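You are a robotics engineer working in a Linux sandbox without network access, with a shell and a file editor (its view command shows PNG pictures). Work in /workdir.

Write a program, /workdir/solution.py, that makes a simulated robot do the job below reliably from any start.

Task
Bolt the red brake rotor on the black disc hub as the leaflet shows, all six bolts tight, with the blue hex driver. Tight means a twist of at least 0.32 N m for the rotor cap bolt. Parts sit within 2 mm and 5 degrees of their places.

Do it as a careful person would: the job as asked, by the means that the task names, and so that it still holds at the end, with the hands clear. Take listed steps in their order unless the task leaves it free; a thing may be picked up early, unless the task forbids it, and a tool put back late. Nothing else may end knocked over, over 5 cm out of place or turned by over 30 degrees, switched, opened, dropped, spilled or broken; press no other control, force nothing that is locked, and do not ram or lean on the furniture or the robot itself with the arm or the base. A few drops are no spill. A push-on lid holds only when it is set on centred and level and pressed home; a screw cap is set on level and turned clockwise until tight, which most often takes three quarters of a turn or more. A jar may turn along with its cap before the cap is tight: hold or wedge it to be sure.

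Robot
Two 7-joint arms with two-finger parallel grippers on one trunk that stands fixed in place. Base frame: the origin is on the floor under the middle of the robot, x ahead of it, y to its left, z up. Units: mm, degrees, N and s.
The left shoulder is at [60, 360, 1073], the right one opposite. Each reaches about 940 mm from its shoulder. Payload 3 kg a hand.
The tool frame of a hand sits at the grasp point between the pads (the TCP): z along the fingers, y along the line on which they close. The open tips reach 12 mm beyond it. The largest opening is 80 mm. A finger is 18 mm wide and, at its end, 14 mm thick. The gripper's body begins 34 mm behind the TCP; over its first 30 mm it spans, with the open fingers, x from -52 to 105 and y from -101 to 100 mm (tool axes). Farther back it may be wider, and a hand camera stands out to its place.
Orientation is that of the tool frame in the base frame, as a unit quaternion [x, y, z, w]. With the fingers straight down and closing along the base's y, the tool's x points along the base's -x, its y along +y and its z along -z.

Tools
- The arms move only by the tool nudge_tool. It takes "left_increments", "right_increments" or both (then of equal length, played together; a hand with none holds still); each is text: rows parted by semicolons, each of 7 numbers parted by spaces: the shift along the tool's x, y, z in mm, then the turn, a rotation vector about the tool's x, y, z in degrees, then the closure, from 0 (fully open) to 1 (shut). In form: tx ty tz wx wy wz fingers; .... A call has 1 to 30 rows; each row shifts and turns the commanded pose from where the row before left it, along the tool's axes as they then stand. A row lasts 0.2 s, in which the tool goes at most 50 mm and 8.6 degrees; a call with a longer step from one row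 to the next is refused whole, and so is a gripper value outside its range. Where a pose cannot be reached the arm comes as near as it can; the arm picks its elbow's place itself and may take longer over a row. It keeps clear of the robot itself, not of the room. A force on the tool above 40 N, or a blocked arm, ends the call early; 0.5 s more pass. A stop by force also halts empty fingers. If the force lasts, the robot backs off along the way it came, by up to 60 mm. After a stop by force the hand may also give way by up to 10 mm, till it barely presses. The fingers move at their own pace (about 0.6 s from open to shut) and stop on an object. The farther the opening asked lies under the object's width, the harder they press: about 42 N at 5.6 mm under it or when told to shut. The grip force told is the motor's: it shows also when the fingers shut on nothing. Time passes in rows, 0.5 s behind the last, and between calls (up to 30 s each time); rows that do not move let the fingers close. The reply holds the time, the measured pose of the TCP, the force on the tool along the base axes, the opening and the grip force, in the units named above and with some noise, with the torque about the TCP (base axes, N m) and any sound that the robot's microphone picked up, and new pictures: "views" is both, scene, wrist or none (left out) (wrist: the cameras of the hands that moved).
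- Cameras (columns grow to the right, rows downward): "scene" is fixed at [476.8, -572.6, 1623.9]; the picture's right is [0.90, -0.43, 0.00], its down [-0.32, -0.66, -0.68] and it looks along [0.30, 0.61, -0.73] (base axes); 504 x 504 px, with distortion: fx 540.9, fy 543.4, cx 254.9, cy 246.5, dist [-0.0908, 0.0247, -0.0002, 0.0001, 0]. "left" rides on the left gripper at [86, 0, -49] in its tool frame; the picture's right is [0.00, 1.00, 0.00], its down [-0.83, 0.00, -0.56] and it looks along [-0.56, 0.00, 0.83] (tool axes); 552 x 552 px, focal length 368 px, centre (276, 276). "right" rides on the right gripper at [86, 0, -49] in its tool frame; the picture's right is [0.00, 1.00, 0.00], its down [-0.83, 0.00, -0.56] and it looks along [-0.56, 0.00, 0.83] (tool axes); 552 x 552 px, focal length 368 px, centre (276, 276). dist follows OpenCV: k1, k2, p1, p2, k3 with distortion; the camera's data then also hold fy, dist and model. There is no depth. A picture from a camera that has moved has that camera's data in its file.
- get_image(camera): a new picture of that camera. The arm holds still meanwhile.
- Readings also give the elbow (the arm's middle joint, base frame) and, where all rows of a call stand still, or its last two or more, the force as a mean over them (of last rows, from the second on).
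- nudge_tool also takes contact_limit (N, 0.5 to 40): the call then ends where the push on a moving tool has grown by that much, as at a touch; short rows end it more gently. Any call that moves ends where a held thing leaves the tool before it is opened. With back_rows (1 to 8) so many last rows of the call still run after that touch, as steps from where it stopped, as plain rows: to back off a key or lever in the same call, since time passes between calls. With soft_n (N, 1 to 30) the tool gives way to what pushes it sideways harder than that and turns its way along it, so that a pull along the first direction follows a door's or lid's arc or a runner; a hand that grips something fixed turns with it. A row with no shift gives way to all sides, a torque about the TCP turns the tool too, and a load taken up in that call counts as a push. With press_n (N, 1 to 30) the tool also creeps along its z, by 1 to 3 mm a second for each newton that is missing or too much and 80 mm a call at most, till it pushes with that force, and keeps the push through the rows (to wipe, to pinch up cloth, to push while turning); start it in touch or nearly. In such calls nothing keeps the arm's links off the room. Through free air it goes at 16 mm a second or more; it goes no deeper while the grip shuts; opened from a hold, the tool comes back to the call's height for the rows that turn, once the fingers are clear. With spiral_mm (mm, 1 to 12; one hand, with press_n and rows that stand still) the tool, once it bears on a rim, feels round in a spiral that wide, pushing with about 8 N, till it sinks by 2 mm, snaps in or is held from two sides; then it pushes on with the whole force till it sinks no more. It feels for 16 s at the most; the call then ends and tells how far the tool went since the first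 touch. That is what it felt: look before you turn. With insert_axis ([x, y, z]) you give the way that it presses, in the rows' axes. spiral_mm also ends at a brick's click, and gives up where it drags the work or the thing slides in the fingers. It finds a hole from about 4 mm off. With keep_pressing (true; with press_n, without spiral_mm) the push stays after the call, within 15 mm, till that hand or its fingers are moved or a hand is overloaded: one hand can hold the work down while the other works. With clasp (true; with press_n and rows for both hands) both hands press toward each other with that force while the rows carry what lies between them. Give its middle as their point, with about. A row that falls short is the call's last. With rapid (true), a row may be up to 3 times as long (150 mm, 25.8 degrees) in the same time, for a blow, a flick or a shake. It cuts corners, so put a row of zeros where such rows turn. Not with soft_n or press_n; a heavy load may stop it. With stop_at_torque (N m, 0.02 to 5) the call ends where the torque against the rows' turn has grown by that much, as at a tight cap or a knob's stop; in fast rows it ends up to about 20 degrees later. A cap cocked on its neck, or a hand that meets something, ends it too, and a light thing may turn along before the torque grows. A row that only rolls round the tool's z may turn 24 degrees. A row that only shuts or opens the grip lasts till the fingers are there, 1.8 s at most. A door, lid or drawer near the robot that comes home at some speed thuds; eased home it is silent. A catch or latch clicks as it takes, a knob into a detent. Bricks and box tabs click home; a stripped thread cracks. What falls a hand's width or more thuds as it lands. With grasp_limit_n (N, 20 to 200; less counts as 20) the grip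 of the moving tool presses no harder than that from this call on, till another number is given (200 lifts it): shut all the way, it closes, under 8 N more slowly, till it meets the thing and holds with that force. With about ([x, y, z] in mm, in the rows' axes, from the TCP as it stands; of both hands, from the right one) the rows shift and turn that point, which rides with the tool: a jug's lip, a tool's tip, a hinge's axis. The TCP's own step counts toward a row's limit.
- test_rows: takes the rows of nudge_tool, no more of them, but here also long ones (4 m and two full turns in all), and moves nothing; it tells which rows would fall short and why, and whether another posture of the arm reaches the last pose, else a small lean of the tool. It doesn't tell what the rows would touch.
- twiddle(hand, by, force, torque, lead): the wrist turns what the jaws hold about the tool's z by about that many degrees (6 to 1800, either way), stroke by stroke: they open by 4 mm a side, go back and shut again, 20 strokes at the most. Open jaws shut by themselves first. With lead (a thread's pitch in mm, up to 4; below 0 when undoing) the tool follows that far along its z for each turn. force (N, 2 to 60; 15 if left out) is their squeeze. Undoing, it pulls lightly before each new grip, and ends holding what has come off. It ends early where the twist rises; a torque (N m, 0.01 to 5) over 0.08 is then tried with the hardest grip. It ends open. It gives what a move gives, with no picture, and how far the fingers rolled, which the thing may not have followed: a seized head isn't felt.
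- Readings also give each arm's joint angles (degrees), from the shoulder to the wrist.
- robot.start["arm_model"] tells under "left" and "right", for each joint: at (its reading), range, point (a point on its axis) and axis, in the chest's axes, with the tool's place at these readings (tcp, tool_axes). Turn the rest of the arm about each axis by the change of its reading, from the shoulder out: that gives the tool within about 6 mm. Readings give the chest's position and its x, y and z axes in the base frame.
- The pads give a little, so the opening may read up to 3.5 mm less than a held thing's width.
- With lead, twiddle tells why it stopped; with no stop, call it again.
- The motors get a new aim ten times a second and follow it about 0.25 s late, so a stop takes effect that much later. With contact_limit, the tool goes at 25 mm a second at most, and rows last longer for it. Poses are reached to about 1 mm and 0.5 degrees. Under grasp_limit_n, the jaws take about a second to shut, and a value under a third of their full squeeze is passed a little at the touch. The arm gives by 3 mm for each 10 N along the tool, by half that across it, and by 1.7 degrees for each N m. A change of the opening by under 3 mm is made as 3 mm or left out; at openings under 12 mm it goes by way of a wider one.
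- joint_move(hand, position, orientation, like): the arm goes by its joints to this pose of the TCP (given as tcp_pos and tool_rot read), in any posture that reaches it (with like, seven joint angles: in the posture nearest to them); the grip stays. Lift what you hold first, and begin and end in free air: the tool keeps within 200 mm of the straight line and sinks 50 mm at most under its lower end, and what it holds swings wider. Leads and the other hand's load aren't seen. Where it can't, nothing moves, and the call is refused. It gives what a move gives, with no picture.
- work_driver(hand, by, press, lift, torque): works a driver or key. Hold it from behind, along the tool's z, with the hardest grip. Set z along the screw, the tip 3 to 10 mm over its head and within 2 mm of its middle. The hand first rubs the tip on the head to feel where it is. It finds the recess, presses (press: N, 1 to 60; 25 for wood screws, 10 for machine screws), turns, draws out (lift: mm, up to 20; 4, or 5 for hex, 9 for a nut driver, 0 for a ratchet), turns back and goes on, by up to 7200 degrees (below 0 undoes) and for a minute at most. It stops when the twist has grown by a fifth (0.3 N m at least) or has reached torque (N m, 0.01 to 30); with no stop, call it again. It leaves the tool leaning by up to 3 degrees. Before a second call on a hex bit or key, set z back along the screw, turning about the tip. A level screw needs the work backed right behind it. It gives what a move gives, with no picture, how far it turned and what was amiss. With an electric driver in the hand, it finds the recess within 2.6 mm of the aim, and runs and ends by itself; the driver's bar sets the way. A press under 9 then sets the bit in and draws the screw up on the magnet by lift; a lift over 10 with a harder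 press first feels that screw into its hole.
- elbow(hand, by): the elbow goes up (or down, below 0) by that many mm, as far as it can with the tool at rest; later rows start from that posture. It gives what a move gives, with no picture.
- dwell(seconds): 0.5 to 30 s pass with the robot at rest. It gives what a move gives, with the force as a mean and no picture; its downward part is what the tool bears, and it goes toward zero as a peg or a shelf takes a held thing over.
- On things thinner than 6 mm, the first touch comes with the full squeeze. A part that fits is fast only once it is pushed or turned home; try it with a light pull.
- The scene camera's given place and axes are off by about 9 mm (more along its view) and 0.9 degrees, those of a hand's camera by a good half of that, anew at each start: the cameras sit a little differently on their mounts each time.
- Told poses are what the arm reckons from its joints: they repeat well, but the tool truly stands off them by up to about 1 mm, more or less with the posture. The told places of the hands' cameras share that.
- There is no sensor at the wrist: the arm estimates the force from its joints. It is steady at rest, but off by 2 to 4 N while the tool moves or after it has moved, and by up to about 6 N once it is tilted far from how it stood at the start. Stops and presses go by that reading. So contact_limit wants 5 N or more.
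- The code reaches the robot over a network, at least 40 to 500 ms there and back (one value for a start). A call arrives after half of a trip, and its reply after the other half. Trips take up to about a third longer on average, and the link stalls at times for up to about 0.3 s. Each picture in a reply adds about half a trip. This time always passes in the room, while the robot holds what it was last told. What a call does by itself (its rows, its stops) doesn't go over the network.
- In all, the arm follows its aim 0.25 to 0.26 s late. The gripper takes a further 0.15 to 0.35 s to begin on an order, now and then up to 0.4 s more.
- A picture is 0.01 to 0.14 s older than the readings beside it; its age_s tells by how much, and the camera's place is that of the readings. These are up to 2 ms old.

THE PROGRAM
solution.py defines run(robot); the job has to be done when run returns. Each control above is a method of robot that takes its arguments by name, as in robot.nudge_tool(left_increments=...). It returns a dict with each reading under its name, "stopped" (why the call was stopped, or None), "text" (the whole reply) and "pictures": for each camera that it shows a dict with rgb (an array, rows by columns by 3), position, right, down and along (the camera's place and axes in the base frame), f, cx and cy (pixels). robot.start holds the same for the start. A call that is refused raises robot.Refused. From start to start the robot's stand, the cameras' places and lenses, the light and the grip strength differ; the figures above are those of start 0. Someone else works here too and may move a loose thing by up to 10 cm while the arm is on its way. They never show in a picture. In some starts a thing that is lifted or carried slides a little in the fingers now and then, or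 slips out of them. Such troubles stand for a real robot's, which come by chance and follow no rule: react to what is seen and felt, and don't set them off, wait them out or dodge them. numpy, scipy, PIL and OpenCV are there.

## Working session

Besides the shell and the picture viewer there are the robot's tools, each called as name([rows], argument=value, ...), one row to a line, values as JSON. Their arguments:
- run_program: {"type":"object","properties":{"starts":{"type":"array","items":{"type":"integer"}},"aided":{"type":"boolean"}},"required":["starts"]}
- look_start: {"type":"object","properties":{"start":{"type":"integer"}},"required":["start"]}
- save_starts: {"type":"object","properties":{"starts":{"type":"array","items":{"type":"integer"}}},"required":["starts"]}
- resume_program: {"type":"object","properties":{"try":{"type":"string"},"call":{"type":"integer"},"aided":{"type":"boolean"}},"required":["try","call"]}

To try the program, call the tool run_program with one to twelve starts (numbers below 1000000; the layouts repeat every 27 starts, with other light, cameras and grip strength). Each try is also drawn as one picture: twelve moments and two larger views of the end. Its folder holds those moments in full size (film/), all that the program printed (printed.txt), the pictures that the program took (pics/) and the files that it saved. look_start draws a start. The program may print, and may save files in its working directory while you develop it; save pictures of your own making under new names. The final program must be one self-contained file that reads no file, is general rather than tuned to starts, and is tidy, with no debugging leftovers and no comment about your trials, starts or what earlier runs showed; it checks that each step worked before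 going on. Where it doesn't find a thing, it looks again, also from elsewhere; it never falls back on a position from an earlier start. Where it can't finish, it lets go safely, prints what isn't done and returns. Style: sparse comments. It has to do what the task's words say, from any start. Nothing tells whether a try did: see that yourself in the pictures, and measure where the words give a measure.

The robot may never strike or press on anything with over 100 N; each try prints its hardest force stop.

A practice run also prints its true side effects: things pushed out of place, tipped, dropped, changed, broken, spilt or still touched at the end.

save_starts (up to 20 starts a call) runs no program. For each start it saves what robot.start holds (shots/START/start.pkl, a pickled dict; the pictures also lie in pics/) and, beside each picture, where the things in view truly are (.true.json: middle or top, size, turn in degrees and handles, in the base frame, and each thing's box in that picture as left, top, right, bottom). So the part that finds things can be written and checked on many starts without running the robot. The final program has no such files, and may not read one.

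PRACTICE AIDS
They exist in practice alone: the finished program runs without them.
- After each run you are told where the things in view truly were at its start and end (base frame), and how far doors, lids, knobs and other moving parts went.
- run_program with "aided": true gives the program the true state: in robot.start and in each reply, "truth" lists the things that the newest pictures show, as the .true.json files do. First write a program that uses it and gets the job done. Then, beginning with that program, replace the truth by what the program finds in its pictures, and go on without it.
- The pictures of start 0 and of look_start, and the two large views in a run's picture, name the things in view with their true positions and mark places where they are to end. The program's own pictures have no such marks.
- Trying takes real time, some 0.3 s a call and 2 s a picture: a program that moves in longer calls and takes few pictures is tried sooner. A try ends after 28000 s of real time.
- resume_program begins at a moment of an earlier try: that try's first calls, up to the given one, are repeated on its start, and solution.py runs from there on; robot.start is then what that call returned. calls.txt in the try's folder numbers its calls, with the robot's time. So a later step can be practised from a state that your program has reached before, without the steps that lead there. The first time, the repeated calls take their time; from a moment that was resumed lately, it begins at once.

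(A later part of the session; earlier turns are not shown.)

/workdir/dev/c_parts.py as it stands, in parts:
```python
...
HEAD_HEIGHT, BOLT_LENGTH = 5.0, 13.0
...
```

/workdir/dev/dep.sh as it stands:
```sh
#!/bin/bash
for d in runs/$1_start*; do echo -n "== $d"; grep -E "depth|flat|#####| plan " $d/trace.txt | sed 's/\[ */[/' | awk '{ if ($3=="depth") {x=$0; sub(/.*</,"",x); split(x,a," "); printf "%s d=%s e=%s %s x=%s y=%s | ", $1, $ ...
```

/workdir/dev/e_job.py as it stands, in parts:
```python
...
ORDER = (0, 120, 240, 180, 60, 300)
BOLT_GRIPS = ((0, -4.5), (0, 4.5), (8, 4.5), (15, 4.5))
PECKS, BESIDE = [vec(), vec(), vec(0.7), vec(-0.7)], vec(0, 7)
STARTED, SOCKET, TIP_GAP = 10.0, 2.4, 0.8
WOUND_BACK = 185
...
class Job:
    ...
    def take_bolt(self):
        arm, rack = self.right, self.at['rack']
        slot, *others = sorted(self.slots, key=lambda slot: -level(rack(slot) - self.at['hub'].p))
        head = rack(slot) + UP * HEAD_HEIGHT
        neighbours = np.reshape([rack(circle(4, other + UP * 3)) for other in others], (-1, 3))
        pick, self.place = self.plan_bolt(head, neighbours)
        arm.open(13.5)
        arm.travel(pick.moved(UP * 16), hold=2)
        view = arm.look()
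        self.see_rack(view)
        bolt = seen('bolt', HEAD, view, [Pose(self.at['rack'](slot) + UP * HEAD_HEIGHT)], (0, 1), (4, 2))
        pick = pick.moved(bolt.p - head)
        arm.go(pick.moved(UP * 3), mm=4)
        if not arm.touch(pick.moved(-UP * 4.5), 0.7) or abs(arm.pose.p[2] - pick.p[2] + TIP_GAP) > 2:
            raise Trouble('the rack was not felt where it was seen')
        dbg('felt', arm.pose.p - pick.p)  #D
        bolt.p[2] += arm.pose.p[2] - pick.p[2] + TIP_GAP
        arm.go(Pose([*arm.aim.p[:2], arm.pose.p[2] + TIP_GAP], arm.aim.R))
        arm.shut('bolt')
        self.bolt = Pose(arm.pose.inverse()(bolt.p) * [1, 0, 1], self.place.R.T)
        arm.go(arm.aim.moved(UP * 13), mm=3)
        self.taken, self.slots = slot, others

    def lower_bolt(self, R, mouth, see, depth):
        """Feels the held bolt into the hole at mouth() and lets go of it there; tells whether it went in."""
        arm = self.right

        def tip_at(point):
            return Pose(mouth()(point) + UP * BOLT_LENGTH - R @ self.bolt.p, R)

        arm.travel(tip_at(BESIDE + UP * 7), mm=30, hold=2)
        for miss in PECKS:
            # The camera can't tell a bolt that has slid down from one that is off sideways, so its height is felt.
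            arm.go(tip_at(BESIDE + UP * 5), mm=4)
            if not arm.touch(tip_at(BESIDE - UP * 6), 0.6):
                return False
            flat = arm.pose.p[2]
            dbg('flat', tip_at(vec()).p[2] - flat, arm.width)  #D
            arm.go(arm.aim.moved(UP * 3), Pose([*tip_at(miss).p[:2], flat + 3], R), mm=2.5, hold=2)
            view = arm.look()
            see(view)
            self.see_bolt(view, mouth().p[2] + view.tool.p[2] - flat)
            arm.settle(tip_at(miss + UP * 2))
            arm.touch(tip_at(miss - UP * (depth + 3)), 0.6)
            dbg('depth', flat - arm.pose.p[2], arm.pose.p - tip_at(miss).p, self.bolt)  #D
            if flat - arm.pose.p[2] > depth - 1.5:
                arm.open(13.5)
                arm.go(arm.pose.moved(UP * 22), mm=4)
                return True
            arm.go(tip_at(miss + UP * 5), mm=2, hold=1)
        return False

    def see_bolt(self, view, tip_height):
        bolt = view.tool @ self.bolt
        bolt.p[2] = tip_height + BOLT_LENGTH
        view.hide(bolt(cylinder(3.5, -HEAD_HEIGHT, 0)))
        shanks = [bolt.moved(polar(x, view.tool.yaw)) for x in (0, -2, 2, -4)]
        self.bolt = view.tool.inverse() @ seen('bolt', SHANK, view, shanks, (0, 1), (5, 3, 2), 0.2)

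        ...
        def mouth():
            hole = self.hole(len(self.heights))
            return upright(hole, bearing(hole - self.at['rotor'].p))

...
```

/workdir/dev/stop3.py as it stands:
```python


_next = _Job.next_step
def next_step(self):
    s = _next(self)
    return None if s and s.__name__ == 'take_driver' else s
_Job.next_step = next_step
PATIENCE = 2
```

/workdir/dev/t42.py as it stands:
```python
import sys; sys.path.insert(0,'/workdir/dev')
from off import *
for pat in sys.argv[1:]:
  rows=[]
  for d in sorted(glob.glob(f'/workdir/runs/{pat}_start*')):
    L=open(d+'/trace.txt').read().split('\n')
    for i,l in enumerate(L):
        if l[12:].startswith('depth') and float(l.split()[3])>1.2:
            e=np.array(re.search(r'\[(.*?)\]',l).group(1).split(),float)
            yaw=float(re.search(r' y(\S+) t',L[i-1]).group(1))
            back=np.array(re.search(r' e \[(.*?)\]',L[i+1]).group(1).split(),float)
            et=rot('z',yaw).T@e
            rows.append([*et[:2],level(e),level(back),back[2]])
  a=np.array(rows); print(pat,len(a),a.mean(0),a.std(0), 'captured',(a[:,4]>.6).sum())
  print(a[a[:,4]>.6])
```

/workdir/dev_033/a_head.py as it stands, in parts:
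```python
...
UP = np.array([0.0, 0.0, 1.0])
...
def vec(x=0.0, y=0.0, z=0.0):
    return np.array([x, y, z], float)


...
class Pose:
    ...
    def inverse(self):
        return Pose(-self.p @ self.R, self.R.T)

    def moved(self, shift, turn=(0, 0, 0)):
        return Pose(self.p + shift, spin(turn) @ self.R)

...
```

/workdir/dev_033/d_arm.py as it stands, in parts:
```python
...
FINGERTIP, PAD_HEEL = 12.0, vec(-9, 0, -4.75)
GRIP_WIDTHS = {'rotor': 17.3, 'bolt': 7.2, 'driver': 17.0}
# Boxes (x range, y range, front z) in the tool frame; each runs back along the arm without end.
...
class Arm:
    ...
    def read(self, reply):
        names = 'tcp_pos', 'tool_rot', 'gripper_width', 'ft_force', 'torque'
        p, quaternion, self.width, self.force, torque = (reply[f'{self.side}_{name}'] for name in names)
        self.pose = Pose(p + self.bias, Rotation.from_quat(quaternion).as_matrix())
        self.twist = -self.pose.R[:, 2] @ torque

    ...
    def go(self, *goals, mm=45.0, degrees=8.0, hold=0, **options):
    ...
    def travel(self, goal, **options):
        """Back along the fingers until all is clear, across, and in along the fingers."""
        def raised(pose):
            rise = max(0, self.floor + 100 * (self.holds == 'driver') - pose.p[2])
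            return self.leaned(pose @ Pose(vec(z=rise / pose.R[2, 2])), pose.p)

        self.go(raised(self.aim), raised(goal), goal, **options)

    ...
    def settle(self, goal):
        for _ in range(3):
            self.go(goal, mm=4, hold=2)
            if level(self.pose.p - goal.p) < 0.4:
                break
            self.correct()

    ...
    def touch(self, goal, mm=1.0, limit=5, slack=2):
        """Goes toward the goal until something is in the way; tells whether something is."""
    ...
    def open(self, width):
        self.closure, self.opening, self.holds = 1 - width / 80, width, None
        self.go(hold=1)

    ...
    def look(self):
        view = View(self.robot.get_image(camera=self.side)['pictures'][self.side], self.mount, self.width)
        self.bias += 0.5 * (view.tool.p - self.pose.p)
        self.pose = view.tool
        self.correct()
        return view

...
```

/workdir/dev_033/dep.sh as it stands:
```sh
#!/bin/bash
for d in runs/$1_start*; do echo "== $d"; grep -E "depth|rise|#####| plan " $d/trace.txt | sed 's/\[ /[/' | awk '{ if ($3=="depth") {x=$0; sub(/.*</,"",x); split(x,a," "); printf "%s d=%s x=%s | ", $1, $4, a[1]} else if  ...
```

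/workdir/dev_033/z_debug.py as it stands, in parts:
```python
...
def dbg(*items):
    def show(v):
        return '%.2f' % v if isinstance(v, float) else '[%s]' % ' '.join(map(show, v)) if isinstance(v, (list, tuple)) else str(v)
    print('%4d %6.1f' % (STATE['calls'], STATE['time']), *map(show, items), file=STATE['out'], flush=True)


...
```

```bash
cd /workdir; dev/dep.sh 035; python3 dev/t42.py 035
```

```text
== runs/035_start120
  [0 -4.50] f=-0.67 w=6.90 88 d=2.90 e=[-0.02 0.3 x=-4.57 y=0.19 | 
  [0 -4.50] f=-1.10 w=6.90 112 d=2.66 e=[-0.08 -0.33 x=-3.79 y=0.05 | 
  [0 -4.50] f=-0.29 w=6.90 138 d=2.84 e=[-0.71 0.24 x=-4.35 y=-0.00 | 
== runs/035_start121
  [0 -4.50] f=-0.41 w=7.30 105 d=3.14 e=[-0.17 0.2 x=-4.28 y=-0.12 | 
  [0 -4.50] f=-0.15 w=6.90 130 d=3.03 e=[0.32 0.13 x=-5.29 y=-0.16 | 
  [0 -4.50] f=-0.75 w=6.90 156 d=2.94 e=[0.26 -0.1 x=-4.97 y=-0.09 | 
== runs/035_start123
  [0 -4.50] f=-0.28 w=7.40 
 111  186.5 ##### TROUBLE the bolt is not in the fingers

 143  237.5 ##### TROUBLE the bolt is not where it should be

== runs/035_start126
  [0 -4.50] f=0.36 w=7.20 105 d=3.17 e=[-0.35 -0.28 x=-4.12 y=-0.31 | 
  [0 -4.50] f=-0.65 w=6.80 131 d=3.03 e=[0.42 0.19 x=-4.17 y=-0.25 | 
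  [0 -4.50] f=-0.55 w=6.80 155 d=3.06 e=[-0.19 -0.09 x=-4.44 y=-0.00 | 
== runs/035_start127
  46   72.1 ##### TROUBLE the rotor is not in the fingers

  92  140.4 ##### TROUBLE the rotor was not found

== runs/035_start129
  [0 -4.50] f=-0.15 w=7.00 106 d=3.14 e=[-0.67 -0.12 x=-5.28 y=0.09 | 
  [0 -4.50] f=-0.57 w=7.00 132 d=3.03 e=[-0.08 -0.72 x=-3.91 y=-0.36 | 
 136  256.7 ##### TROUBLE the rotor is not where it should be

  [0 -4.50] f=-0.52 w=6.80 188 d=2.87 e=[-0.68 -0.22 x=-5.24 y=-0.01 | 
== runs/035_start132
  [0 -4.50] f=-0.77 w=7.20 106 d=3.37 e=[-1.08 0.2 x=-4.91 y=0.22 | 
  [0 -4.50] f=-0.99 w=6.80 133 d=1.92 e=[0.67 -0.31 x=-3.22 y=0.09 | 
  [0 -4.50] 
 149  289.0 ##### TROUBLE the bolt is not in the fingers

 181  347.2 ##### TROUBLE the bolt is not where it should be

== runs/035_start133
  [0 -4.50] f=-0.91 w=7.20 104 d=2.87 e=[0.03 0.03 x=-4.00 y=0.11 | 
  [0 -4.50] f=-1.18 w=6.80 130 d=3.81 e=[0.79 -0.32 x=-4.46 y=0.02 | 
  [0 -4.50] f=-0.99 w=6.80 156 d=-0.16 e=[-0. -0.08 x=-4.31 y=0.10 | f=-0.47 w=6.80 166 d=4.06 e=[0.32 0.55 x=-5.18 y=0.10 | 
035 17 [ 0.11 -0.25  0.52  0.37  0.32] [0.33 0.4  0.27 0.47 0.82] captured 2
[[ 0.34 -0.02  0.35  0.26  2.97]
 [ 0.   -0.64  0.64  0.64  2.04]]
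```

```bash
cd /workdir; for k in "127 40 47" "123 94 112" "132 144 150" "129 128 137"; do set -- $k; echo == $1; awk -v a=$2 -v b=$3 '$1>=a && $1<=b' runs/035_start$1/trace.txt | grep -v "seen rack" | cut -c1-250; done; grep -n "^ *46\b\|^ *45\b" runs/035_start127/calls.txt | cut -c1-600
```

```text
== 127
  40   64.5     l go 9 <639.78 130.85 871.16 y96.97 t0.16> e [-0.32 -0.25 -0.5 ] f [-1.70 2.20 2.20] tw 0.01 w 27.80 g 0.10  
  41   64.5     look 16 e [-0.08 -0.42 -0.23] [-0.07 -0.14 -0.12] bias [-0.3  -0.73 -0.01]
  41   64.5 seen rotor <710.35 140.14 839.66 y-9.83 t0.00> 0.76 moved [-0.4   0.19  0.  ] tried 0
  42   67.0     l go 8 <640.50 131.47 841.59 y96.97 t0.11> e [ 0.8   0.22 -0.07] f [-0.40 -2.10 0.40] tw 0.14 w 27.80 g 0.00  
  43   68.4     l go 1 <640.10 131.57 841.79 y96.89 t0.11> e [0.4  0.32 0.13] f [0.80 -1.40 1.30] tw 0.03 w 17.80 g 39.60  
  44   69.2     l go 1 <640.10 131.57 841.79 y96.89 t0.11> e [0.4  0.32 0.13] f [0.80 -1.50 1.60] tw 0.02 w 17.80 g 40.40  
  45   70.9     l go 5 <639.90 131.47 862.19 y96.97 t0.11> e [0.2  0.22 0.53] f [-1.00 -0.40 0.10] tw -0.17 w 17.80 g 39.80  
  46   72.1     l go 14 <639.20 131.47 942.79 y96.89 t0.26> e [0. 0. 0.] f [-0.10 1.50 1.30] tw -0.10 w 0.00 g 31.20 stopped in row 4 (left hand): the held thing left the tool; the commanded pose is now the measured o 
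  46   72.1 ##### TROUBLE the rotor is not in the fingers
  46   72.1 ===== trouble
  47   72.1         NOW red brake rotor [706.00 141.00 841.00] -68.00 7 [828.00 855.00]
  47   72.1         NOW black disc hub [735.00 -30.00 877.00] -90.00 0 [809.00 945.00]
  47   72.1         NOW blue hex driver [750.00 -220.00 871.00] -90.00 0 [809.00 933.00]
== 123
  94  159.9     look 30 e [-0.64  0.74 -1.46] [ 0.29  0.   -0.27] bias [0.72 0.18 0.29]
  94  159.9 seen bolt <739.45 -269.83 833.47 y0.00 t0.00> 0.90 moved [-0.06  0.02  0.  ] tried 0
  95  161.3     r go 4 <735.32 -272.32 843.79 y-150.20 t0.34> e [-0.23 -0.24 -0.48] f [1.40 0.60 1.60] tw 0.05 w 13.60 g 0.10  
  96  163.8     r go 11 <735.62 -272.32 839.99 y-150.20 t0.34> e [0. 0. 0.] f [1.40 0.80 4.60] tw 0.06 w 13.30 g 0.10 stopped in row 9 (right hand): the force on the tool changed by as much as was asked; the commanded  
  97  165.4     r go 5 <736.02 -272.42 840.29 y-149.84 t0.41> e [ 0.47 -0.34  3.52] f [-0.10 -0.70 7.50] tw 0.02 w 13.10 g 0.10  
  97  165.4 felt [ 0.47 -0.34 -0.98]
  98  166.1     r go 1 <734.82 -271.82 840.29 y-149.73 t0.46> e [-0.73  0.26 -0.8 ] f [1.30 0.80 2.50] tw -0.04 w 13.60 g 0.10  
  99  167.2     r go 1 <734.82 -271.72 841.99 y-149.73 t0.46> e [-0.73  0.36  0.9 ] f [2.00 2.30 1.90] tw -0.08 w 7.40 g 25.10  
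 100  168.0     r go 1 <734.82 -271.72 841.99 y-149.73 t0.46> e [-0.73  0.36  0.9 ] f [2.10 2.30 2.00] tw -0.07 w 7.40 g 24.40  
 101  169.6     r go 5 <735.12 -272.22 854.29 y-149.84 t0.46> e [-0.43 -0.14  0.2 ] f [-0.20 0.30 1.20] tw -0.15 w 7.40 g 24.80  
 101  169.6 ===== take_bolt
 102  173.6     r go 17 <714.92 -21.12 960.19 y-93.33 t0.46> e [-1.46  1.17 -1.32] f [1.50 2.30 1.60] tw 0.00 w 7.40 g 24.90  
 103  174.4     r go 1 <715.12 -21.22 958.09 y-93.33 t0.46> e [-1.26  1.07 -1.42] f [0.60 0.20 1.60] tw 0.01 w 7.40 g 25.10  
 104  177.3     r go 19 <715.12 -21.02 954.99 y-93.33 t0.46> e [0. 0. 0.] f [0.10 0.80 0.90] tw 0.08 w 7.40 g 24.50 stopped in row 12 (right hand): the force on the tool changed by as much as was asked; the commanded 
 105  179.1     r go 12 <715.22 -21.52 954.79 y-93.49 t0.26> e [0. 0. 0.] f [1.00 0.90 3.90] tw 0.09 w 7.40 g 25.50 stopped in row 6 (right hand): the force on the tool changed by as much as was asked; the commanded  
 105  179.1 flat -0.28 7.40
 106  181.0     r go 7 <709.22 -21.82 957.49 y-93.49 t0.16> e [-0.17  0.02 -0.3 ] f [1.20 -0.60 2.30] tw -0.02 w 7.40 g 25.00  
 107  181.0     look 31 e [-0.13  0.19 -0.73] [-0.22  0.01  0.17] bias [0.75 0.26 0.08]
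 107  181.0         TRUE red brake rotor [710.00 4.00 931.00] -89.00 0 [930.00 932.00]
 107  181.0         TRUE rotor cap bolt [709.00 -16.00 941.00] -34.00 1 [935.00 948.00]
 107  181.0 seen rotor <710.89 5.28 932.18 y30.80 t0.00> 0.63 moved [-0.25  0.2  -0.64] tried 0
 107  181.0 seen bolt <709.20 -15.16 947.45 y0.17 t0.22> 0.82 moved [-0.37  1.56  0.  ] tried 0
 108  182.3     r go 3 <709.55 -23.14 956.68 y-93.89 t0.11> e [-0.54  0.09 -0.09] f [-0.10 1.10 3.30] tw -0.03 w 7.40 g 24.60  
 109  183.5     r go 3 <709.45 -23.14 956.58 y-93.89 t0.16> e [-0.64  0.09 -0.19] f [-0.20 1.10 3.30] tw -0.03 w 7.40 g 25.10  
 110  184.6     r go 3 <710.45 -23.64 956.68 y-93.89 t0.16> e [ 0.36 -0.41 -0.09] f [0.20 0.10 2.80] tw -0.04 w 7.40 g 25.10  
 111  186.5     r go 14 <710.95 -22.64 952.88 y-93.89 t0.16> e [0. 0. 0.] f [0.30 1.30 1.90] tw -0.15 w 0.00 g 16.80 stopped in row 8 (right hand): the held thing left the tool; the commanded pose is now the measured  
 111  186.5 ##### TROUBLE the bolt is not in the fingers
 111  186.5 ===== trouble
 112  186.5         NOW red brake rotor [710.00 4.00 931.00] -89.00 0 [930.00 932.00]
 112  186.5         NOW rotor cap bolt [708.00 -12.00 938.00] -159.00 50 [929.00 946.00]
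 112  186.5         NOW black disc hub [711.00 4.00 877.00] -91.00 0 [809.00 945.00]
 112  186.5         NOW blue hex driver [850.00 -220.00 871.00] -90.00 0 [809.00 933.00]
== 132
 144  280.9     r go 7 <684.52 -164.83 838.91 y169.67 t0.11> e [0. 0. 0.] f [0.60 -1.30 -0.10] tw -0.25 w 13.70 g 0.10 stopped in row 5 (right hand): the force on the tool changed by as much as was asked; the commanded  
 144  280.9 felt [-0.01 -0.13  0.02]
 145  281.9     r go 1 <684.32 -164.63 840.11 y170.24 t0.11> e [-0.2  0.2  0.4] f [0.80 -0.50 -0.90] tw 0.06 w 13.70 g 0.00  
 146  283.1     r go 1 <684.32 -164.53 839.91 y170.24 t0.11> e [-0.2  0.3  0.2] f [0.90 -0.50 -0.90] tw 0.08 w 6.80 g 44.30  
 147  284.1     r go 1 <684.32 -164.53 839.91 y170.24 t0.11> e [-0.2  0.3  0.2] f [0.90 -0.50 -0.90] tw 0.06 w 6.80 g 43.80  
 148  285.9     r go 5 <684.82 -164.63 853.01 y170.24 t0.11> e [0.3 0.2 0.3] f [-0.30 -0.40 -2.80] tw -0.02 w 6.80 g 44.40  
 148  285.9 ===== take_bolt
 149  289.0     r go 16 <643.12 11.97 978.71 y153.76 t0.32> e [0. 0. 0.] f [1.70 -1.20 -1.30] tw -0.09 w 0.00 g 34.00 stopped in row 12 (right hand): the held thing left the tool; the commanded pose is now the measured 
 149  289.0 ##### TROUBLE the bolt is not in the fingers
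 149  289.0 ===== trouble
 150  289.0         NOW red brake rotor [660.00 53.00 931.00] -88.00 0 [930.00 932.00]
 150  289.0         NOW rotor cap bolt [660.00 -27.00 812.00] 168.00 74 [805.00 820.00]
 150  289.0         NOW rotor cap bolt [680.00 63.00 936.00] 111.00 0 [929.00 942.00]
 150  289.0         NOW black disc hub [660.00 53.00 877.00] -89.00 0 [809.00 945.00]
 150  289.0         NOW blue hex driver [800.00 -170.00 871.00] -90.00 0 [809.00 933.00]
== 129
 128  244.3     r go 3 <685.13 64.78 954.55 y28.49 t0.11> e [ 0.52 -0.12 -0.23] f [-0.50 -0.50 0.20] tw -0.11 w 7.00 g 43.20  
 129  245.7     r go 3 <684.13 65.08 954.85 y28.96 t0.11> e [-0.48  0.18  0.07] f [-0.80 -0.70 0.20] tw -0.24 w 7.00 g 43.20  
 130  247.0     r go 3 <684.13 65.18 954.85 y28.96 t0.11> e [-0.48  0.28  0.07] f [-0.80 -0.80 0.20] tw -0.24 w 7.00 g 43.30  
 131  250.8     r go 14 <684.53 64.18 949.75 y28.96 t0.34> e [0. 0. 0.] f [-0.70 -0.10 0.80] tw -0.12 w 7.00 g 43.30 stopped in row 14 (right hand): the force on the tool changed by as much as was asked; the commanded 
 132  252.1     r go 6 <684.53 64.18 949.75 y28.38 t0.36> e [0. 0. 0.] f [-1.00 -0.20 0.00] tw -0.11 w 7.00 g 42.60 stopped in row 3 (right hand): the force on the tool changed by as much as was asked; the commanded  
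 132  252.1 depth 3.03 [-0.08 -0.72 -3.03] <-3.91 -0.36 8.76 y28.69 t0.00>
 133  253.4     r go 1 <684.53 64.18 949.75 y28.38 t0.34> e [0. 0. 0.] f [-1.30 0.10 0.10] tw -0.11 w 14.00 g 0.10  
 134  255.4     r go 6 <684.43 64.28 971.85 y28.49 t0.23> e [-0.1  0.1  0.1] f [-1.70 -0.60 -0.50] tw -0.30 w 14.00 g 0.00  
 134  255.4 ===== start_bolt
 135  256.7     r go 3 <684.83 65.38 971.95 y28.96 t0.47> e [0.22 0.48 0.17] f [-2.00 -1.30 -0.40] tw -0.19 w 14.00 g 0.00  
 136  256.7     look 32 e [0.96 0.67 0.03] [ 0.13 -0.38  0.27] bias [ 1.3  -0.32 -0.72]
 136  256.7         TRUE red brake rotor [661.00 53.00 931.00] -92.00 0 [930.00 932.00]
 136  256.7         TRUE rotor cap bolt [681.00 62.00 936.00] 73.00 0 [929.00 942.00]
 136  256.7         TRUE rotor cap bolt [660.00 31.00 936.00] -61.00 0 [929.00 942.00]
 136  256.7         TRUE black disc hub [661.00 53.00 877.00] -90.00 0 [809.00 945.00]
 136  256.7 seen rotor <661.81 52.94 931.20 y-29.27 t0.00> 0.36 moved [-0.23  0.73  0.18] tried 0
 136  256.7 ##### TROUBLE the rotor is not where it should be
 136  256.7 ===== trouble
 137  256.7         NOW red brake rotor [661.00 53.00 931.00] -92.00 0 [930.00 932.00]
 137  256.7         NOW rotor cap bolt [681.00 62.00 936.00] 73.00 0 [929.00 942.00]
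 137  256.7         NOW rotor cap bolt [660.00 31.00 936.00] -61.00 0 [929.00 942.00]
 137  256.7         NOW black disc hub [661.00 53.00 877.00] -90.00 0 [809.00 945.00]
 137  256.7         NOW blue hex driver [800.00 -170.00 871.00] -90.00 0 [809.00 933.00]
45:45 70.9 s nudge_tool
46:46 72.1 s nudge_tool
```

```bash
cd /workdir; grep -n "BOLT_GRIPS =\|GRIP_WIDTHS =\|offset" dev_018/e_job.py dev_024/e_job.py dev_031/e_job.py dev_018/d_arm.py | head -30; ls runs | awk -F_ '{print $1}' | uniq -c | tr '\n' ' '; cat dev/e3.py dev/e4.py | head -60
```

```text
dev_018/e_job.py:14:BOLT_GRIPS = ((0, -3.5), (0, 3.5), (8, 4.0), (15, 4.5))
dev_018/e_job.py:20:def over_head(head, yaw, pitch, offset):
dev_018/e_job.py:21:    """The fingertips end just short of a bolt head's underside; the bolt lies offset toward the camera."""
dev_018/e_job.py:23:    depth = HEAD_HEIGHT - TIP_GAP - (9 - offset) * np.sin(np.radians(pitch))
dev_018/e_job.py:24:    return Pose(head - UP * depth - R @ vec(offset, 0, FINGERTIP), R)
dev_018/e_job.py:232:        for pitch, offset in BOLT_GRIPS:
dev_018/e_job.py:233:            places = [over_head(hole, inward + 180 * (offset > 0) + turn, pitch, offset) for turn in (0, 10, -10)]
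dev_018/e_job.py:235:            picks = [over_head(head, self.at['rack'].yaw + yaw, pitch, offset) for yaw in range(0, 360, 10)
dev_018/e_job.py:239:                dbg('plan', pitch, offset, max(rooms.values()))  #D
dev_024/e_job.py:15:BOLT_GRIPS = ((0, -3.5), (0, 3.5), (8, 4.0), (15, 4.5))
dev_024/e_job.py:21:def over_head(head, yaw, pitch, offset):
dev_024/e_job.py:22:    """The fingertips end just short of a bolt head's underside; the bolt lies offset toward the camera."""
dev_024/e_job.py:24:    depth = HEAD_HEIGHT - TIP_GAP - (9 - offset) * np.sin(np.radians(pitch))
dev_024/e_job.py:25:    return Pose(head - UP * depth - R @ vec(offset, 0, FINGERTIP), R)
dev_024/e_job.py:251:        for pitch, offset in BOLT_GRIPS:
dev_024/e_job.py:252:            places = [over_head(hole, inward + 180 * (offset > 0) + turn, pitch, offset) for turn in (0, 10, -10)]
dev_024/e_job.py:254:            picks = [over_head(head, self.at['rack'].yaw + yaw, pitch, offset) for yaw in range(0, 360, 10)
dev_024/e_job.py:259:                dbg('plan', pitch, offset, max(rooms.values()))  #D
dev_031/e_job.py:15:BOLT_GRIPS = ((0, -3.5), (0, 3.5), (8, 4.0), (15, 4.5))
dev_031/e_job.py:22:def over_head(head, yaw, pitch, offset):
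dev_031/e_job.py:23:    """The fingertips end just short of a bolt head's underside; the bolt lies offset toward the camera."""
dev_031/e_job.py:25:    depth = HEAD_HEIGHT - TIP_GAP - (9 - offset) * np.sin(np.radians(pitch))
dev_031/e_job.py:26:    return Pose(head - UP * depth - R @ vec(offset, 0, FINGERTIP), R)
dev_031/e_job.py:286:        for pitch, offset in BOLT_GRIPS:
dev_031/e_job.py:287:            places = [over_head(hole, inward + 180 * (offset > 0) + turn, pitch, offset) for turn in (0, 10, -10)]
dev_031/e_job.py:289:            picks = [over_head(head, self.at['rack'].yaw + yaw, pitch, offset) for yaw in range(0, 360, 10)
dev_031/e_job.py:294:                dbg('plan', pitch, offset, max(rooms.values()))  #D
      1 003       1 004       1 005       1 006       1 007       1 008       1 009       1 010       1 011       1 012       1 013       1 014       8 015       1 016       2 017       6 018       1 019       1 020       1 021      12 022       1 023       1 024      12 025       1 026       1 027       1 028       1 029       1 030       1 031      12 032      12 033       6 034       8 035 def pol(r,a,z=0): return np.array([r*np.cos(np.radians(a)),r*np.sin(np.radians(a)),z])
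def run(robot):
    L, R = Arm(robot, 'left'), Arm(robot, 'right')
    R.go([480,-330,1100], DOWN)
    ro=np.array([659.3,189.8,838.]); hub=np.array([684.6,19.9,929.7])
    L.grip=1-28/80
    g=ro+pol(71.2,127)
    L.go(g+[0,0,120], yaw(37))
    fine(L,g+[0,0,20], yaw(37))
    L.go(g+[0,0,3], yaw(37), mm=3, contact_limit=6); snap(L,'down')
    L.fingers(0,3); snap(L,'shut')
    L.go(g+[0,0,30], mm=5); snap(L,'lift')
    L.go(g+[0,0,140], mm=15)
    g=hub+pol(71.2,107)
    L.go(g+[0,0,45], yaw(17), mm=15); 
    fine(L,g+[0,0,25], yaw(17)); snap(L,'over')
    L.go(g+[0,0,4], mm=1.5, contact_limit=6); snap(L,'set'); extra(L)
    L.fingers(26,3); snap(L,'open')
    L.go(L.cp+[0,0,30], mm=5); 
    view(L,hub,150,rot('z',-30)@rot('y',15)@DOWN,'check')
    L.go([560,250,1080],DOWN)
def run(robot):
    L, R = Arm(robot, 'left'), Arm(robot, 'right')
    A=L
    cp=A.p.copy(); cR=A.R.copy()
    def mv(d,n=1,hold=0,w=(0,0,0),**kw):
        nonlocal cp,cR
        rows=[]
        for i in range(n):
            rows.append([*(cR.T@np.array(d,float)/n),*(np.array(w)/n),0])
            cR=cR@Rot.from_rotvec(np.array(w)/n,degrees=True).as_matrix()
        A.send(rows+[[0]*7]*hold,**kw); cp=cp+d
        print(d,n,hold,kw or '','t%.1f'%A.last['time'],'err',(A.p-cp).round(1),Rot.from_matrix(A.R@cR.T).as_rotvec(degrees=True).round(2),A.force)
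    mv([0,0,0])
    mv([100,-160,-170],8); mv([0,0,0]); mv([0,0,0],1,4)
    for i in range(4): mv([.2,0,0])
    for i in range(4): mv([-.2,0,0])
    for i in range(3): mv([0,.5,0])
    for i in range(3): mv([0,-.5,0])
    mv([0,0,-15],15); mv([0,0,0]); mv([0,0,15],2)
    mv([0,0,-15],15,contact_limit=5); mv([0,0,15],2,2)
    mv([0,0,-15],3,2); mv([0,0,15],2,2)
    mv([0,0,-15],3,0,contact_limit=5); mv([0,0,15],2,2)
    mv([-50,50,30],3); mv([50,-50,-30],3);mv([-50,50,30],3,2); mv([50,-50,-30],3,2)
    mv([0,0,0],2,0,(0,0,30)); mv([0,0,0],2,0,(0,0,-30))
    mv([0,0,0],1,0,(0,0,.3)); mv([0,0,0],1,0,(0,0,.3));mv([0,0,0],1,0,(0,0,-.3))
    for i in range(4): mv([0,0,-2])
```

```bash
cd /workdir; python3 - <<'E'
p='dev/e_job.py'; s=open(p).read()
s=s.replace("BOLT_GRIPS = ((0, -4.5), (0, 4.5), (8, 4.5), (15, 4.5))","BOLT_GRIPS = ((0, 0, 0), (0, 0, 180), (8, 4.5, 180), (15, 4.5, 180))")
s=s.replace("for pitch, offset in BOLT_GRIPS:","for pitch, offset, side in BOLT_GRIPS:").replace("inward + 180 * (offset > 0) + turn","inward + side + turn")
open(p,'w').write(s)
p='dev/d_arm.py'; s=open(p).read()
s=s.replace("'bolt': 7.2","'bolt': 6.0")
open(p,'w').write(s)
E
./build.sh dev/stop3.py
```

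```text
1292 solution.py
```

run_program(starts=[127,132,123,129,133], aided=true)

```text
start 127: the program ran to its end; ended at 261 s after 153 calls; force stops 0; side effects: none; picture: runs/036_start127/film.png
truly, at the start (base frame, mm): red brake rotor middle [710.0, 140.0, 838.0], turned -70.0 degrees; rotor cap bolt middle [640.0, -130.0, 825.0], turned -90.0 degrees; rotor cap bolt middle [640.0, -158.0, 825.0], turned -90.0 degrees; rotor cap bolt middle [640.0, -186.0, 825.0], turned -90.0 degrees; rotor cap bolt middle [640.0, -214.0, 825.0], turned -90.0 degrees; rotor cap bolt middle [640.0, -242.0, 825.0], turned -90.0 degrees; rotor cap bolt middle [640.0, -270.0, 825.0], turned -90.0 degrees; blue hex driver middle [750.0, -220.0, 871.0], turned -90.0 degrees; black disc hub middle [735.0, -30.0, 877.0], turned -90.0 degrees; rotor job board middle [690.0, -30.0, 824.0], turned -90.0 degrees
truly, at the end (base frame, mm): red brake rotor middle [735.0, -30.0, 931.0], turned -89.0 degrees; rotor cap bolt middle [640.0, -130.0, 825.0], turned -90.0 degrees; rotor cap bolt middle [640.0, -158.0, 825.0], turned -90.0 degrees; rotor cap bolt middle [640.0, -186.0, 825.0], turned -90.0 degrees; rotor cap bolt middle [717.0, -18.0, 936.0], turned -124.0 degrees; rotor cap bolt middle [755.0, -20.0, 936.0], turned 117.0 degrees; rotor cap bolt middle [734.0, -52.0, 936.0], turned -10.0 degrees; green star driver middle [680.0, 429.0, 806.0], turned -90.0 degrees
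Not done: 3 of the 6 bolts are in and 0 are tight.

start 132: the program ran to its end; ended at 320 s after 162 calls; force stops 0; side effects: none; picture: runs/036_start132/film.png
truly, at the start (base frame, mm): red brake rotor middle [760.0, 190.0, 838.0], turned -70.0 degrees; rotor cap bolt middle [690.0, -80.0, 825.0], turned -90.0 degrees; rotor cap bolt middle [690.0, -108.0, 825.0], turned -90.0 degrees; rotor cap bolt middle [690.0, -136.0, 825.0], turned -90.0 degrees; rotor cap bolt middle [690.0, -164.0, 825.0], turned -90.0 degrees; rotor cap bolt middle [690.0, -192.0, 825.0], turned -90.0 degrees; rotor cap bolt middle [690.0, -220.0, 825.0], turned -90.0 degrees; blue hex driver middle [800.0, -170.0, 871.0], turned -90.0 degrees; green star driver middle [730.0, 479.0, 806.0], turned -90.0 degrees; black disc hub middle [785.0, 20.0, 877.0], turned -90.0 degrees; rotor job board middle [740.0, 20.0, 824.0], turned -90.0 degrees
truly, at the end (base frame, mm): red brake rotor middle [660.0, 52.0, 931.0], turned -92.0 degrees; rotor cap bolt middle [690.0, -80.0, 825.0], turned -90.0 degrees; rotor cap bolt middle [690.0, -108.0, 825.0], turned -90.0 degrees; rotor cap bolt middle [690.0, -136.0, 825.0], turned -90.0 degrees; rotor cap bolt middle [642.0, 64.0, 936.0], turned -78.0 degrees; rotor cap bolt middle [680.0, 61.0, 936.0], turned 126.0 degrees
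Not done: 3 of the 6 bolts are in and 0 are tight.

start 123: the program ran to its end; ended at 275 s after 162 calls; force stops 0; side effects: none; picture: runs/036_start123/film.png
truly, at the start (base frame, mm): red brake rotor middle [810.0, 140.0, 838.0], turned -70.0 degrees; rotor cap bolt middle [740.0, -130.0, 825.0], turned -90.0 degrees; rotor cap bolt middle [740.0, -158.0, 825.0], turned -90.0 degrees; rotor cap bolt middle [740.0, -186.0, 825.0], turned -90.0 degrees; rotor cap bolt middle [740.0, -214.0, 825.0], turned -90.0 degrees; rotor cap bolt middle [740.0, -242.0, 825.0], turned -90.0 degrees; rotor cap bolt middle [740.0, -270.0, 825.0], turned -90.0 degrees; blue hex driver middle [850.0, -220.0, 871.0], turned -90.0 degrees
truly, at the end (base frame, mm): red brake rotor middle [712.0, 2.0, 931.0], turned -89.0 degrees; rotor cap bolt middle [740.0, -130.0, 825.0], turned -90.0 degrees; rotor cap bolt middle [740.0, -158.0, 825.0], turned -90.0 degrees; rotor cap bolt middle [740.0, -186.0, 825.0], turned -90.0 degrees; rotor cap bolt middle [693.0, 14.0, 936.0], turned -64.0 degrees; rotor cap bolt middle [731.0, 11.0, 936.0], turned 109.0 degrees; rotor cap bolt middle [710.0, -20.0, 936.0], turned 7.0 degrees
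Not done: 3 of the 6 bolts are in and 0 are tight.

start 129: the program ran to its end; ended at 304 s after 159 calls; force stops 0; side effects: none; picture: runs/036_start129/film.png
truly, at the start (base frame, mm): red brake rotor middle [760.0, 190.0, 838.0], turned -70.0 degrees; rotor cap bolt middle [690.0, -80.0, 825.0], turned -90.0 degrees; rotor cap bolt middle [690.0, -108.0, 825.0], turned -90.0 degrees; rotor cap bolt middle [690.0, -136.0, 825.0], turned -90.0 degrees; rotor cap bolt middle [690.0, -164.0, 825.0], turned -90.0 degrees; rotor cap bolt middle [690.0, -192.0, 825.0], turned -90.0 degrees; rotor cap bolt middle [690.0, -220.0, 825.0], turned -90.0 degrees; blue hex driver middle [800.0, -170.0, 871.0], turned -90.0 degrees; green star driver middle [730.0, 479.0, 806.0], turned -90.0 degrees; black disc hub middle [785.0, 20.0, 877.0], turned -90.0 degrees; rotor job board middle [740.0, 20.0, 824.0], turned -90.0 degrees
truly, at the end (base frame, mm): red brake rotor middle [660.0, 52.0, 931.0], turned -88.0 degrees; rotor cap bolt middle [690.0, -80.0, 825.0], turned -90.0 degrees; rotor cap bolt middle [690.0, -108.0, 825.0], turned -90.0 degrees; rotor cap bolt middle [690.0, -136.0, 825.0], turned -90.0 degrees; rotor cap bolt middle [642.0, 64.0, 936.0], turned -77.0 degrees; rotor cap bolt middle [680.0, 62.0, 936.0], turned 116.0 degrees; rotor cap bolt middle [659.0, 30.0, 936.0], turned -11.0 degrees
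Not done: 3 of the 6 bolts are in and 0 are tight.

start 133: the program ran to its end; ended at 460 s after 212 calls; force stops 0; side effects: none; picture: runs/036_start133/film.png
truly, at the start (base frame, mm): red brake rotor middle [810.0, 140.0, 838.0], turned -70.0 degrees; rotor cap bolt middle [740.0, -130.0, 825.0], turned -90.0 degrees; rotor cap bolt middle [740.0, -158.0, 825.0], turned -90.0 degrees; rotor cap bolt middle [740.0, -186.0, 825.0], turned -90.0 degrees; rotor cap bolt middle [740.0, -214.0, 825.0], turned -90.0 degrees; rotor cap bolt middle [740.0, -242.0, 825.0], turned -90.0 degrees; rotor cap bolt middle [740.0, -270.0, 825.0], turned -90.0 degrees; blue hex driver middle [850.0, -220.0, 871.0], turned -90.0 degrees; green star driver middle [780.0, 429.0, 806.0], turned -90.0 degrees; black disc hub middle [835.0, -30.0, 877.0], turned -90.0 degrees; rotor job board middle [790.0, -30.0, 824.0], turned -90.0 degrees
truly, at the end (base frame, mm): red brake rotor middle [707.0, 0.0, 931.0], turned -89.0 degrees; rotor cap bolt middle [740.0, -130.0, 825.0], turned -90.0 degrees; rotor cap bolt middle [740.0, -158.0, 825.0], turned -90.0 degrees; rotor cap bolt middle [740.0, -186.0, 825.0], turned -90.0 degrees; rotor cap bolt middle [689.0, 11.0, 936.0], turned -76.0 degrees; rotor cap bolt middle [727.0, 10.0, 936.0], turned 111.0 degrees; rotor cap bolt middle [707.0, -22.0, 936.0], turned -7.0 degrees
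move_hub: the hub does not hang on the fingers
at call 48 107.1
Not done: 3 of the 6 bolts are in and 0 are tight.
```

```bash
cd /workdir; dev/dep.sh 036; python3 dev/t42.py 036
```

```text
== runs/036_start123
  [0 0] f=-0.23 w=6.90 104 d=3.35 e=[-0.78 0.34 x=-0.03 y=0.21 | 
  [0 0] f=-0.93 w=6.90 129 d=3.06 e=[0.64 -0.35 x=-0.65 y=-0.03 | 
  [0 0] f=-0.58 w=7.40 155 d=3.74 e=[0.28 0.24 x=0.14 y=0.11 | 
== runs/036_start127
  [0 0] f=-0.74 w=6.70 87 d=3.26 e=[-0.55 -0.27 x=0.21 y=0.16 | 
  [0 0] f=-1.88 w=6.30 113 d=-0.01 e=[-0.55 0.26 x=0.91 y=0.06 | f=-0.20 w=6.30 122 d=3.14 e=[-0.15 -0.13 x=0.29 y=0.08 | 
  [0 0] f=-1.51 w=6.70 146 d=2.91 e=[-0.09 0.19 x=0.63 y=-0.08 | 
== runs/036_start129
  [0 0] f=0.26 w=6.80 103 d=3.22 e=[-0.57 0.05 x=-1.14 y=0.26 | 
  [0 0] f=-0.98 w=6.80 127 d=3.54 e=[0.54 -0.79 x=-0.24 y=-0.04 | 
  [0 0] f=-0.72 w=7.00 152 d=3.26 e=[-0.03 0.68 x=-1.79 y=0.04 | 
== runs/036_start132
  [0 0] f=-0.65 w=6.80 104 d=3.38 e=[-1. 0.06 x=1.40 y=0.09 | 
  [0 0] f=-0.40 w=6.80 129 d=2.49 e=[0.73 -0.13 x=0.74 y=0.13 | 
  [0 0] f=-1.23 w=6.80 155 d=3.46 e=[0.64 0.48 x=0.17 y=0.09 | 
== runs/036_start133
  48  107.1 ##### TROUBLE the hub does not hang on the fingers

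  [0 0] f=-0.50 w=6.80 155 d=3.11 e=[-0.67 -0.42 x=0.67 y=0.04 | 
  [0 0] f=-0.61 w=7.20 181 d=1.92 e=[1.64 -0.2 x=0.71 y=0.09 | 
  [0 0] f=-0.53 w=7.20 205 d=2.96 e=[-0.22 -0.11 x=0.31 y=0.08 | 
036 15 [ 0.19 -0.55  0.69  0.79  0.66] [0.39 0.34 0.36 0.51 1.  ] captured 4
[[ 0.42 -0.59  0.73  0.64  2.94]
 [-0.11 -0.35  0.37  0.31  2.16]
 [ 0.38 -0.56  0.68  0.58  2.65]
 [ 0.59 -0.45  0.74  1.53  1.  ]]
```

```bash
cd /workdir; python3 - <<'E'
p='dev/e_job.py'; s=open(p).read()
a=s.index('        arm.travel(tip_at(BESIDE + UP * 7)'); b=s.index('    def see_bolt(')
s=s[:a]+'''        arm.travel(tip_at(UP * 5), mm=30, hold=2)
        flat = tip_at(vec()).p[2]
        for attempt, miss in enumerate(PECKS):
            if attempt:
                # The camera can't tell a bolt that has slid down from one that is off sideways, so its height is felt.
                arm.go(tip_at(UP * 6), tip_at(BESIDE + UP * 6), mm=3)
                if not arm.touch(tip_at(BESIDE - UP * 6), 0.6):
                    break
                flat = arm.pose.p[2]
                dbg('flat', tip_at(vec()).p[2] - flat, arm.width)  #D
                arm.go(tip_at(BESIDE + UP * 12), tip_at(UP * 12), tip_at(UP * 6), mm=4, hold=2)
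            view = arm.look()
            see(view)
            self.see_bolt(view, mouth().p[2] + view.tool.p[2] - flat if attempt else None)
            arm.settle(tip_at(miss + UP * 3))
            arm.touch(tip_at(miss - UP * (depth + 3)), 0.6)
            dbg('depth', flat - arm.pose.p[2], arm.pose.p - tip_at(miss).p, self.bolt)  #D
            if flat - arm.pose.p[2] > depth - 1.5:
                arm.open(13.5)
                arm.go(arm.pose.moved(UP * 22), mm=4)
                return True
        arm.go(arm.pose.moved(UP * 8), mm=3)
        return False

'''+s[b:]
s=s.replace("        bolt.p[2] = tip_height + BOLT_LENGTH\n","        if tip_height:\n            bolt.p[2] = tip_height + BOLT_LENGTH\n")
s=s.replace("self.bolt = Pose(arm.pose.inverse()(bolt.p) * [1, 0, 1], self.place.R.T)","self.bolt = Pose(arm.pose.inverse()(bolt.p - UP * SAG) * [1, 0, 1], self.place.R.T)")
s=s.replace("STARTED, SOCKET, TIP_GAP = 10.0, 2.4, 0.8","STARTED, SOCKET, TIP_GAP, SAG = 10.0, 2.4, 0.8, 0.7")
open(p,'w').write(s)
p='dev/d_arm.py'; s=open(p).read()
s=s.replace("'bolt': 6.0","'bolt': 6.8")
open(p,'w').write(s)
E
awk '$1>=33 && $1<=49' runs/036_start133/trace.txt | cut -c1-200; grep borne runs/03[3-6]*/trace.txt | awk '{print $1,$(NF-1),$NF}' | tr '\n' ';' | sed 's/runs.//g; s/.trace.txt://g'
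```

```text
  33   68.0     look 13 e [0.12 0.33 0.11] [-0.19 -0.02  0.08] bias [ 0.79 -0.41  0.13]
  33   68.0 hub <836.16 -30.50 930.57 y-29.89 t0.00> 0.94 0.66
  33   68.0 hub <836.16 -30.50 930.57 y-29.89 t0.00>
  33   68.0 ===== survey
  33   68.0 place [707.16  -0.5  930.57] 5.66
  34   70.2     r go 1 <816.19 -49.71 1018.13 y-126.62 t10.35> e [ 0.09  0.19 -0.2 ] f [0.80 0.90 -2.00] tw -0.07 w 80.20 g 0.10  
  35   73.5     r go 11 <793.39 -48.11 931.43 y-156.96 t39.99> e [-0.18  0.48 -0.09] f [2.20 2.00 -2.90] tw -0.23 w 80.20 g 0.10  
  36   73.5     look 14 e [-0.21  0.1  -0.02] [ 0.15  0.01 -0.  ] bias [ 0.78 -0.6   0.16]
  36   73.5 seen hub <836.68 -30.40 930.57 y-29.89 t0.00> 0.52 moved [0.53 0.1  0.  ] tried 0
  37   78.4     r go 16 <820.78 -37.40 897.26 y-156.96 t39.99> e [ 0.06 -0.22  0.22] f [2.60 1.50 0.20] tw -0.10 w 80.20 g 0.10  
  38   79.8     r go 2 <820.78 -37.40 897.56 y-157.04 t39.98> e [ 0.06 -0.22  0.52] f [2.60 1.40 0.60] tw -0.09 w 80.20 g 0.10  
  39   81.8     r go 1 <820.78 -37.40 897.56 y-157.04 t39.98> e [ 0.06 -0.22  0.52] f [2.50 1.30 0.40] tw -0.09 w 38.40 g 0.10  
  40   86.5     r go 18 <824.38 -35.70 917.76 y-157.19 t39.77> e [ 0.89  0.31 -7.28] f [2.30 0.60 -20.80] tw 0.04 w 42.60 g 17.30  
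  40   86.5 borne 21.20 42.60
  41   92.1     r go 23 <804.38 -47.30 903.76 y-157.78 t40.31> e [0. 0. 0.] f [-2.50 -3.90 -8.70] tw -0.21 w 35.30 g 9.00 stopped in row 22 (right hand): the held thing left the tool; the commanded po
  42   94.1     r go 5 <800.18 -48.90 898.26 y-157.06 t40.42> e [ 2.46 -1.94  2.22] f [2.60 -5.60 -7.10] tw -0.16 w 38.80 g 3.40  
  43   95.7     r go 3 <799.18 -48.60 898.56 y-157.31 t40.10> e [ 1.46 -1.64  2.52] f [1.50 -7.10 -3.90] tw -0.07 w 39.10 g 3.10  
  44   97.3     r go 3 <799.08 -48.40 898.46 y-157.30 t40.20> e [ 1.36 -1.44  2.42] f [2.10 -7.90 -2.20] tw -0.07 w 39.10 g 3.80  
  45   98.9     r go 3 <797.98 -47.90 898.26 y-156.65 t39.97> e [ 0.26 -0.94  2.22] f [1.80 -7.60 2.10] tw -0.15 w 39.50 g 4.20  
  46  100.5     r go 3 <794.38 -45.50 895.76 y-156.79 t39.75> e [-3.34  1.46 -0.28] f [-8.50 -8.40 0.10] tw -0.26 w 38.80 g 2.10  
  47  103.7     r go 1 <794.98 -46.30 899.26 y-157.23 t40.01> e [-2.74  0.66  3.22] f [1.90 0.30 -0.10] tw -0.22 w 80.20 g 0.00  
  48  107.1     r go 12 <768.18 -53.80 927.16 y-156.61 t39.61> e [-2.91  4.47 -3.36] f [1.00 -0.50 -0.30] tw -0.24 w 80.20 g 0.10  
  48  107.1 ##### TROUBLE the hub does not hang on the fingers
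  48  107.1 ===== trouble
  49  107.1         NOW red brake rotor [810.00 140.00 838.00] -70.00 0 [837.00 839.00]
  49  107.1         NOW black disc hub [824.00 -50.00 877.00] -89.00 0 [809.00 945.00]
  49  107.1         NOW blue hex driver [850.00 -220.00 871.00] -90.00 0 [809.00 933.00]
033_start123 17.10 38.00;033_start123 21.00 38.60;033_start124 20.40 38.20;033_start126 19.70 37.70;033_start128 19.00 38.20;033_start129 20.90 38.00;033_start131 19.50 37.90;033_start132 20.10 37.80;033_start133 21.00 37.60;033_start134 19.50 38.40;034_start121 20.10 38.60;034_start123 20.30 37.30;034_start129 20.80 38.00;034_start132 23.50 38.20;034_start133 21.40 37.20;035_start121 19.80 38.00;035_start123 18.00 37.50;035_start126 19.70 37.80;035_start129 19.90 38.00;035_start132 21.60 38.20;035_start133 21.00 38.40;036_start123 23.00 38.00;036_start129 19.60 38.00;036_start132 21.30 38.20;036_start133 21.20 42.60;036_start133 19.70 38.40;
```

```bash
cd /workdir; for r in runs/01[2-7]_*; do echo $r $(ls $r | tr '\n' ' ' | cut -c1-200) "|" $(ls $r/pics | tr '\n' ' ' | cut -c1-150); done | grep -v 015_ | cut -c1-330
```

```text
runs/012_start1 calls.txt film film.png log.pkl pics printed.txt solution.py | 064_right.json 064_right.png 066_right.json 066_right.png 069_right.json 069_right.png 071_right.json 071_right.png 076_right.json 076_right.png 079_r
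runs/013_start1 calls.txt film film.png log.pkl pics printed.txt solution.py | 082_right.json 082_right.png 090_right.json 090_right.png 103_right.json 103_right.png 115_right.json 115_right.png
runs/014_start1 calls.txt film film.png log.pkl pics printed.txt solution.py | 134_right.json 134_right.png 139_right.json 139_right.png 142_right.json 142_right.png 145_right.json 145_right.png 149_right.json 149_right.png 152_r
runs/016_start1 calls.txt film film.png log.pkl pics printed.txt solution.py | 000_left.json 000_left.png 000_right.json 000_right.png 000_scene.json 000_scene.png 002_right.json 002_right.png 006_left.json 006_left.png 009_right
runs/017_start0 calls.txt film film.png pics printed.txt solution.py state_hub.pkl state_rotor.pkl state_survey.pkl trace.txt v000.pkl v001.pkl v002.pkl v003.pkl v004.pkl v005.pkl v006.pkl v007.pkl v008.pkl v009.pkl | 000_left.json 000_left.png 000_right.json 000_right.png 000_scene.json 000_scene.png 002_left.json 002_left.png 
runs/017_start4 calls.txt film film.png pics printed.txt solution.py state_hub.pkl state_rotor.pkl state_survey.pkl trace.txt v000.pkl v001.pkl v002.pkl v003.pkl v004.pkl v005.pkl v006.pkl v007.pkl v008.pkl v009.pkl | 000_left.json 000_left.png 000_right.json 000_right.png 000_scene.json 000_scene.png 002_left.json 002_left.png 
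```

```bash
cd /workdir; ls runs/016_start1/pics; python3 - <<'E'
import cv2,glob,numpy as np
fs=sorted(glob.glob('runs/016_start1/pics/0*_left.png'))[1:]
print(fs)
ims=[cv2.resize(cv2.imread(f),(700,700)) for f in fs[:4]]
while len(ims)<4: ims.append(ims[0]*0)
cv2.imwrite('v/a.png',np.vstack([np.hstack(ims[:2]),np.hstack(ims[2:])]))
E
```

```text
000_left.json
000_left.png
000_right.json
000_right.png
000_scene.json
000_scene.png
002_right.json
002_right.png
006_left.json
006_left.png
009_right.json
009_right.png
010_left.json
010_left.png
012_right.json
012_right.png
013_left.json
013_left.png
['runs/016_start1/pics/006_left.png', 'runs/016_start1/pics/010_left.png', 'runs/016_start1/pics/013_left.png']
```

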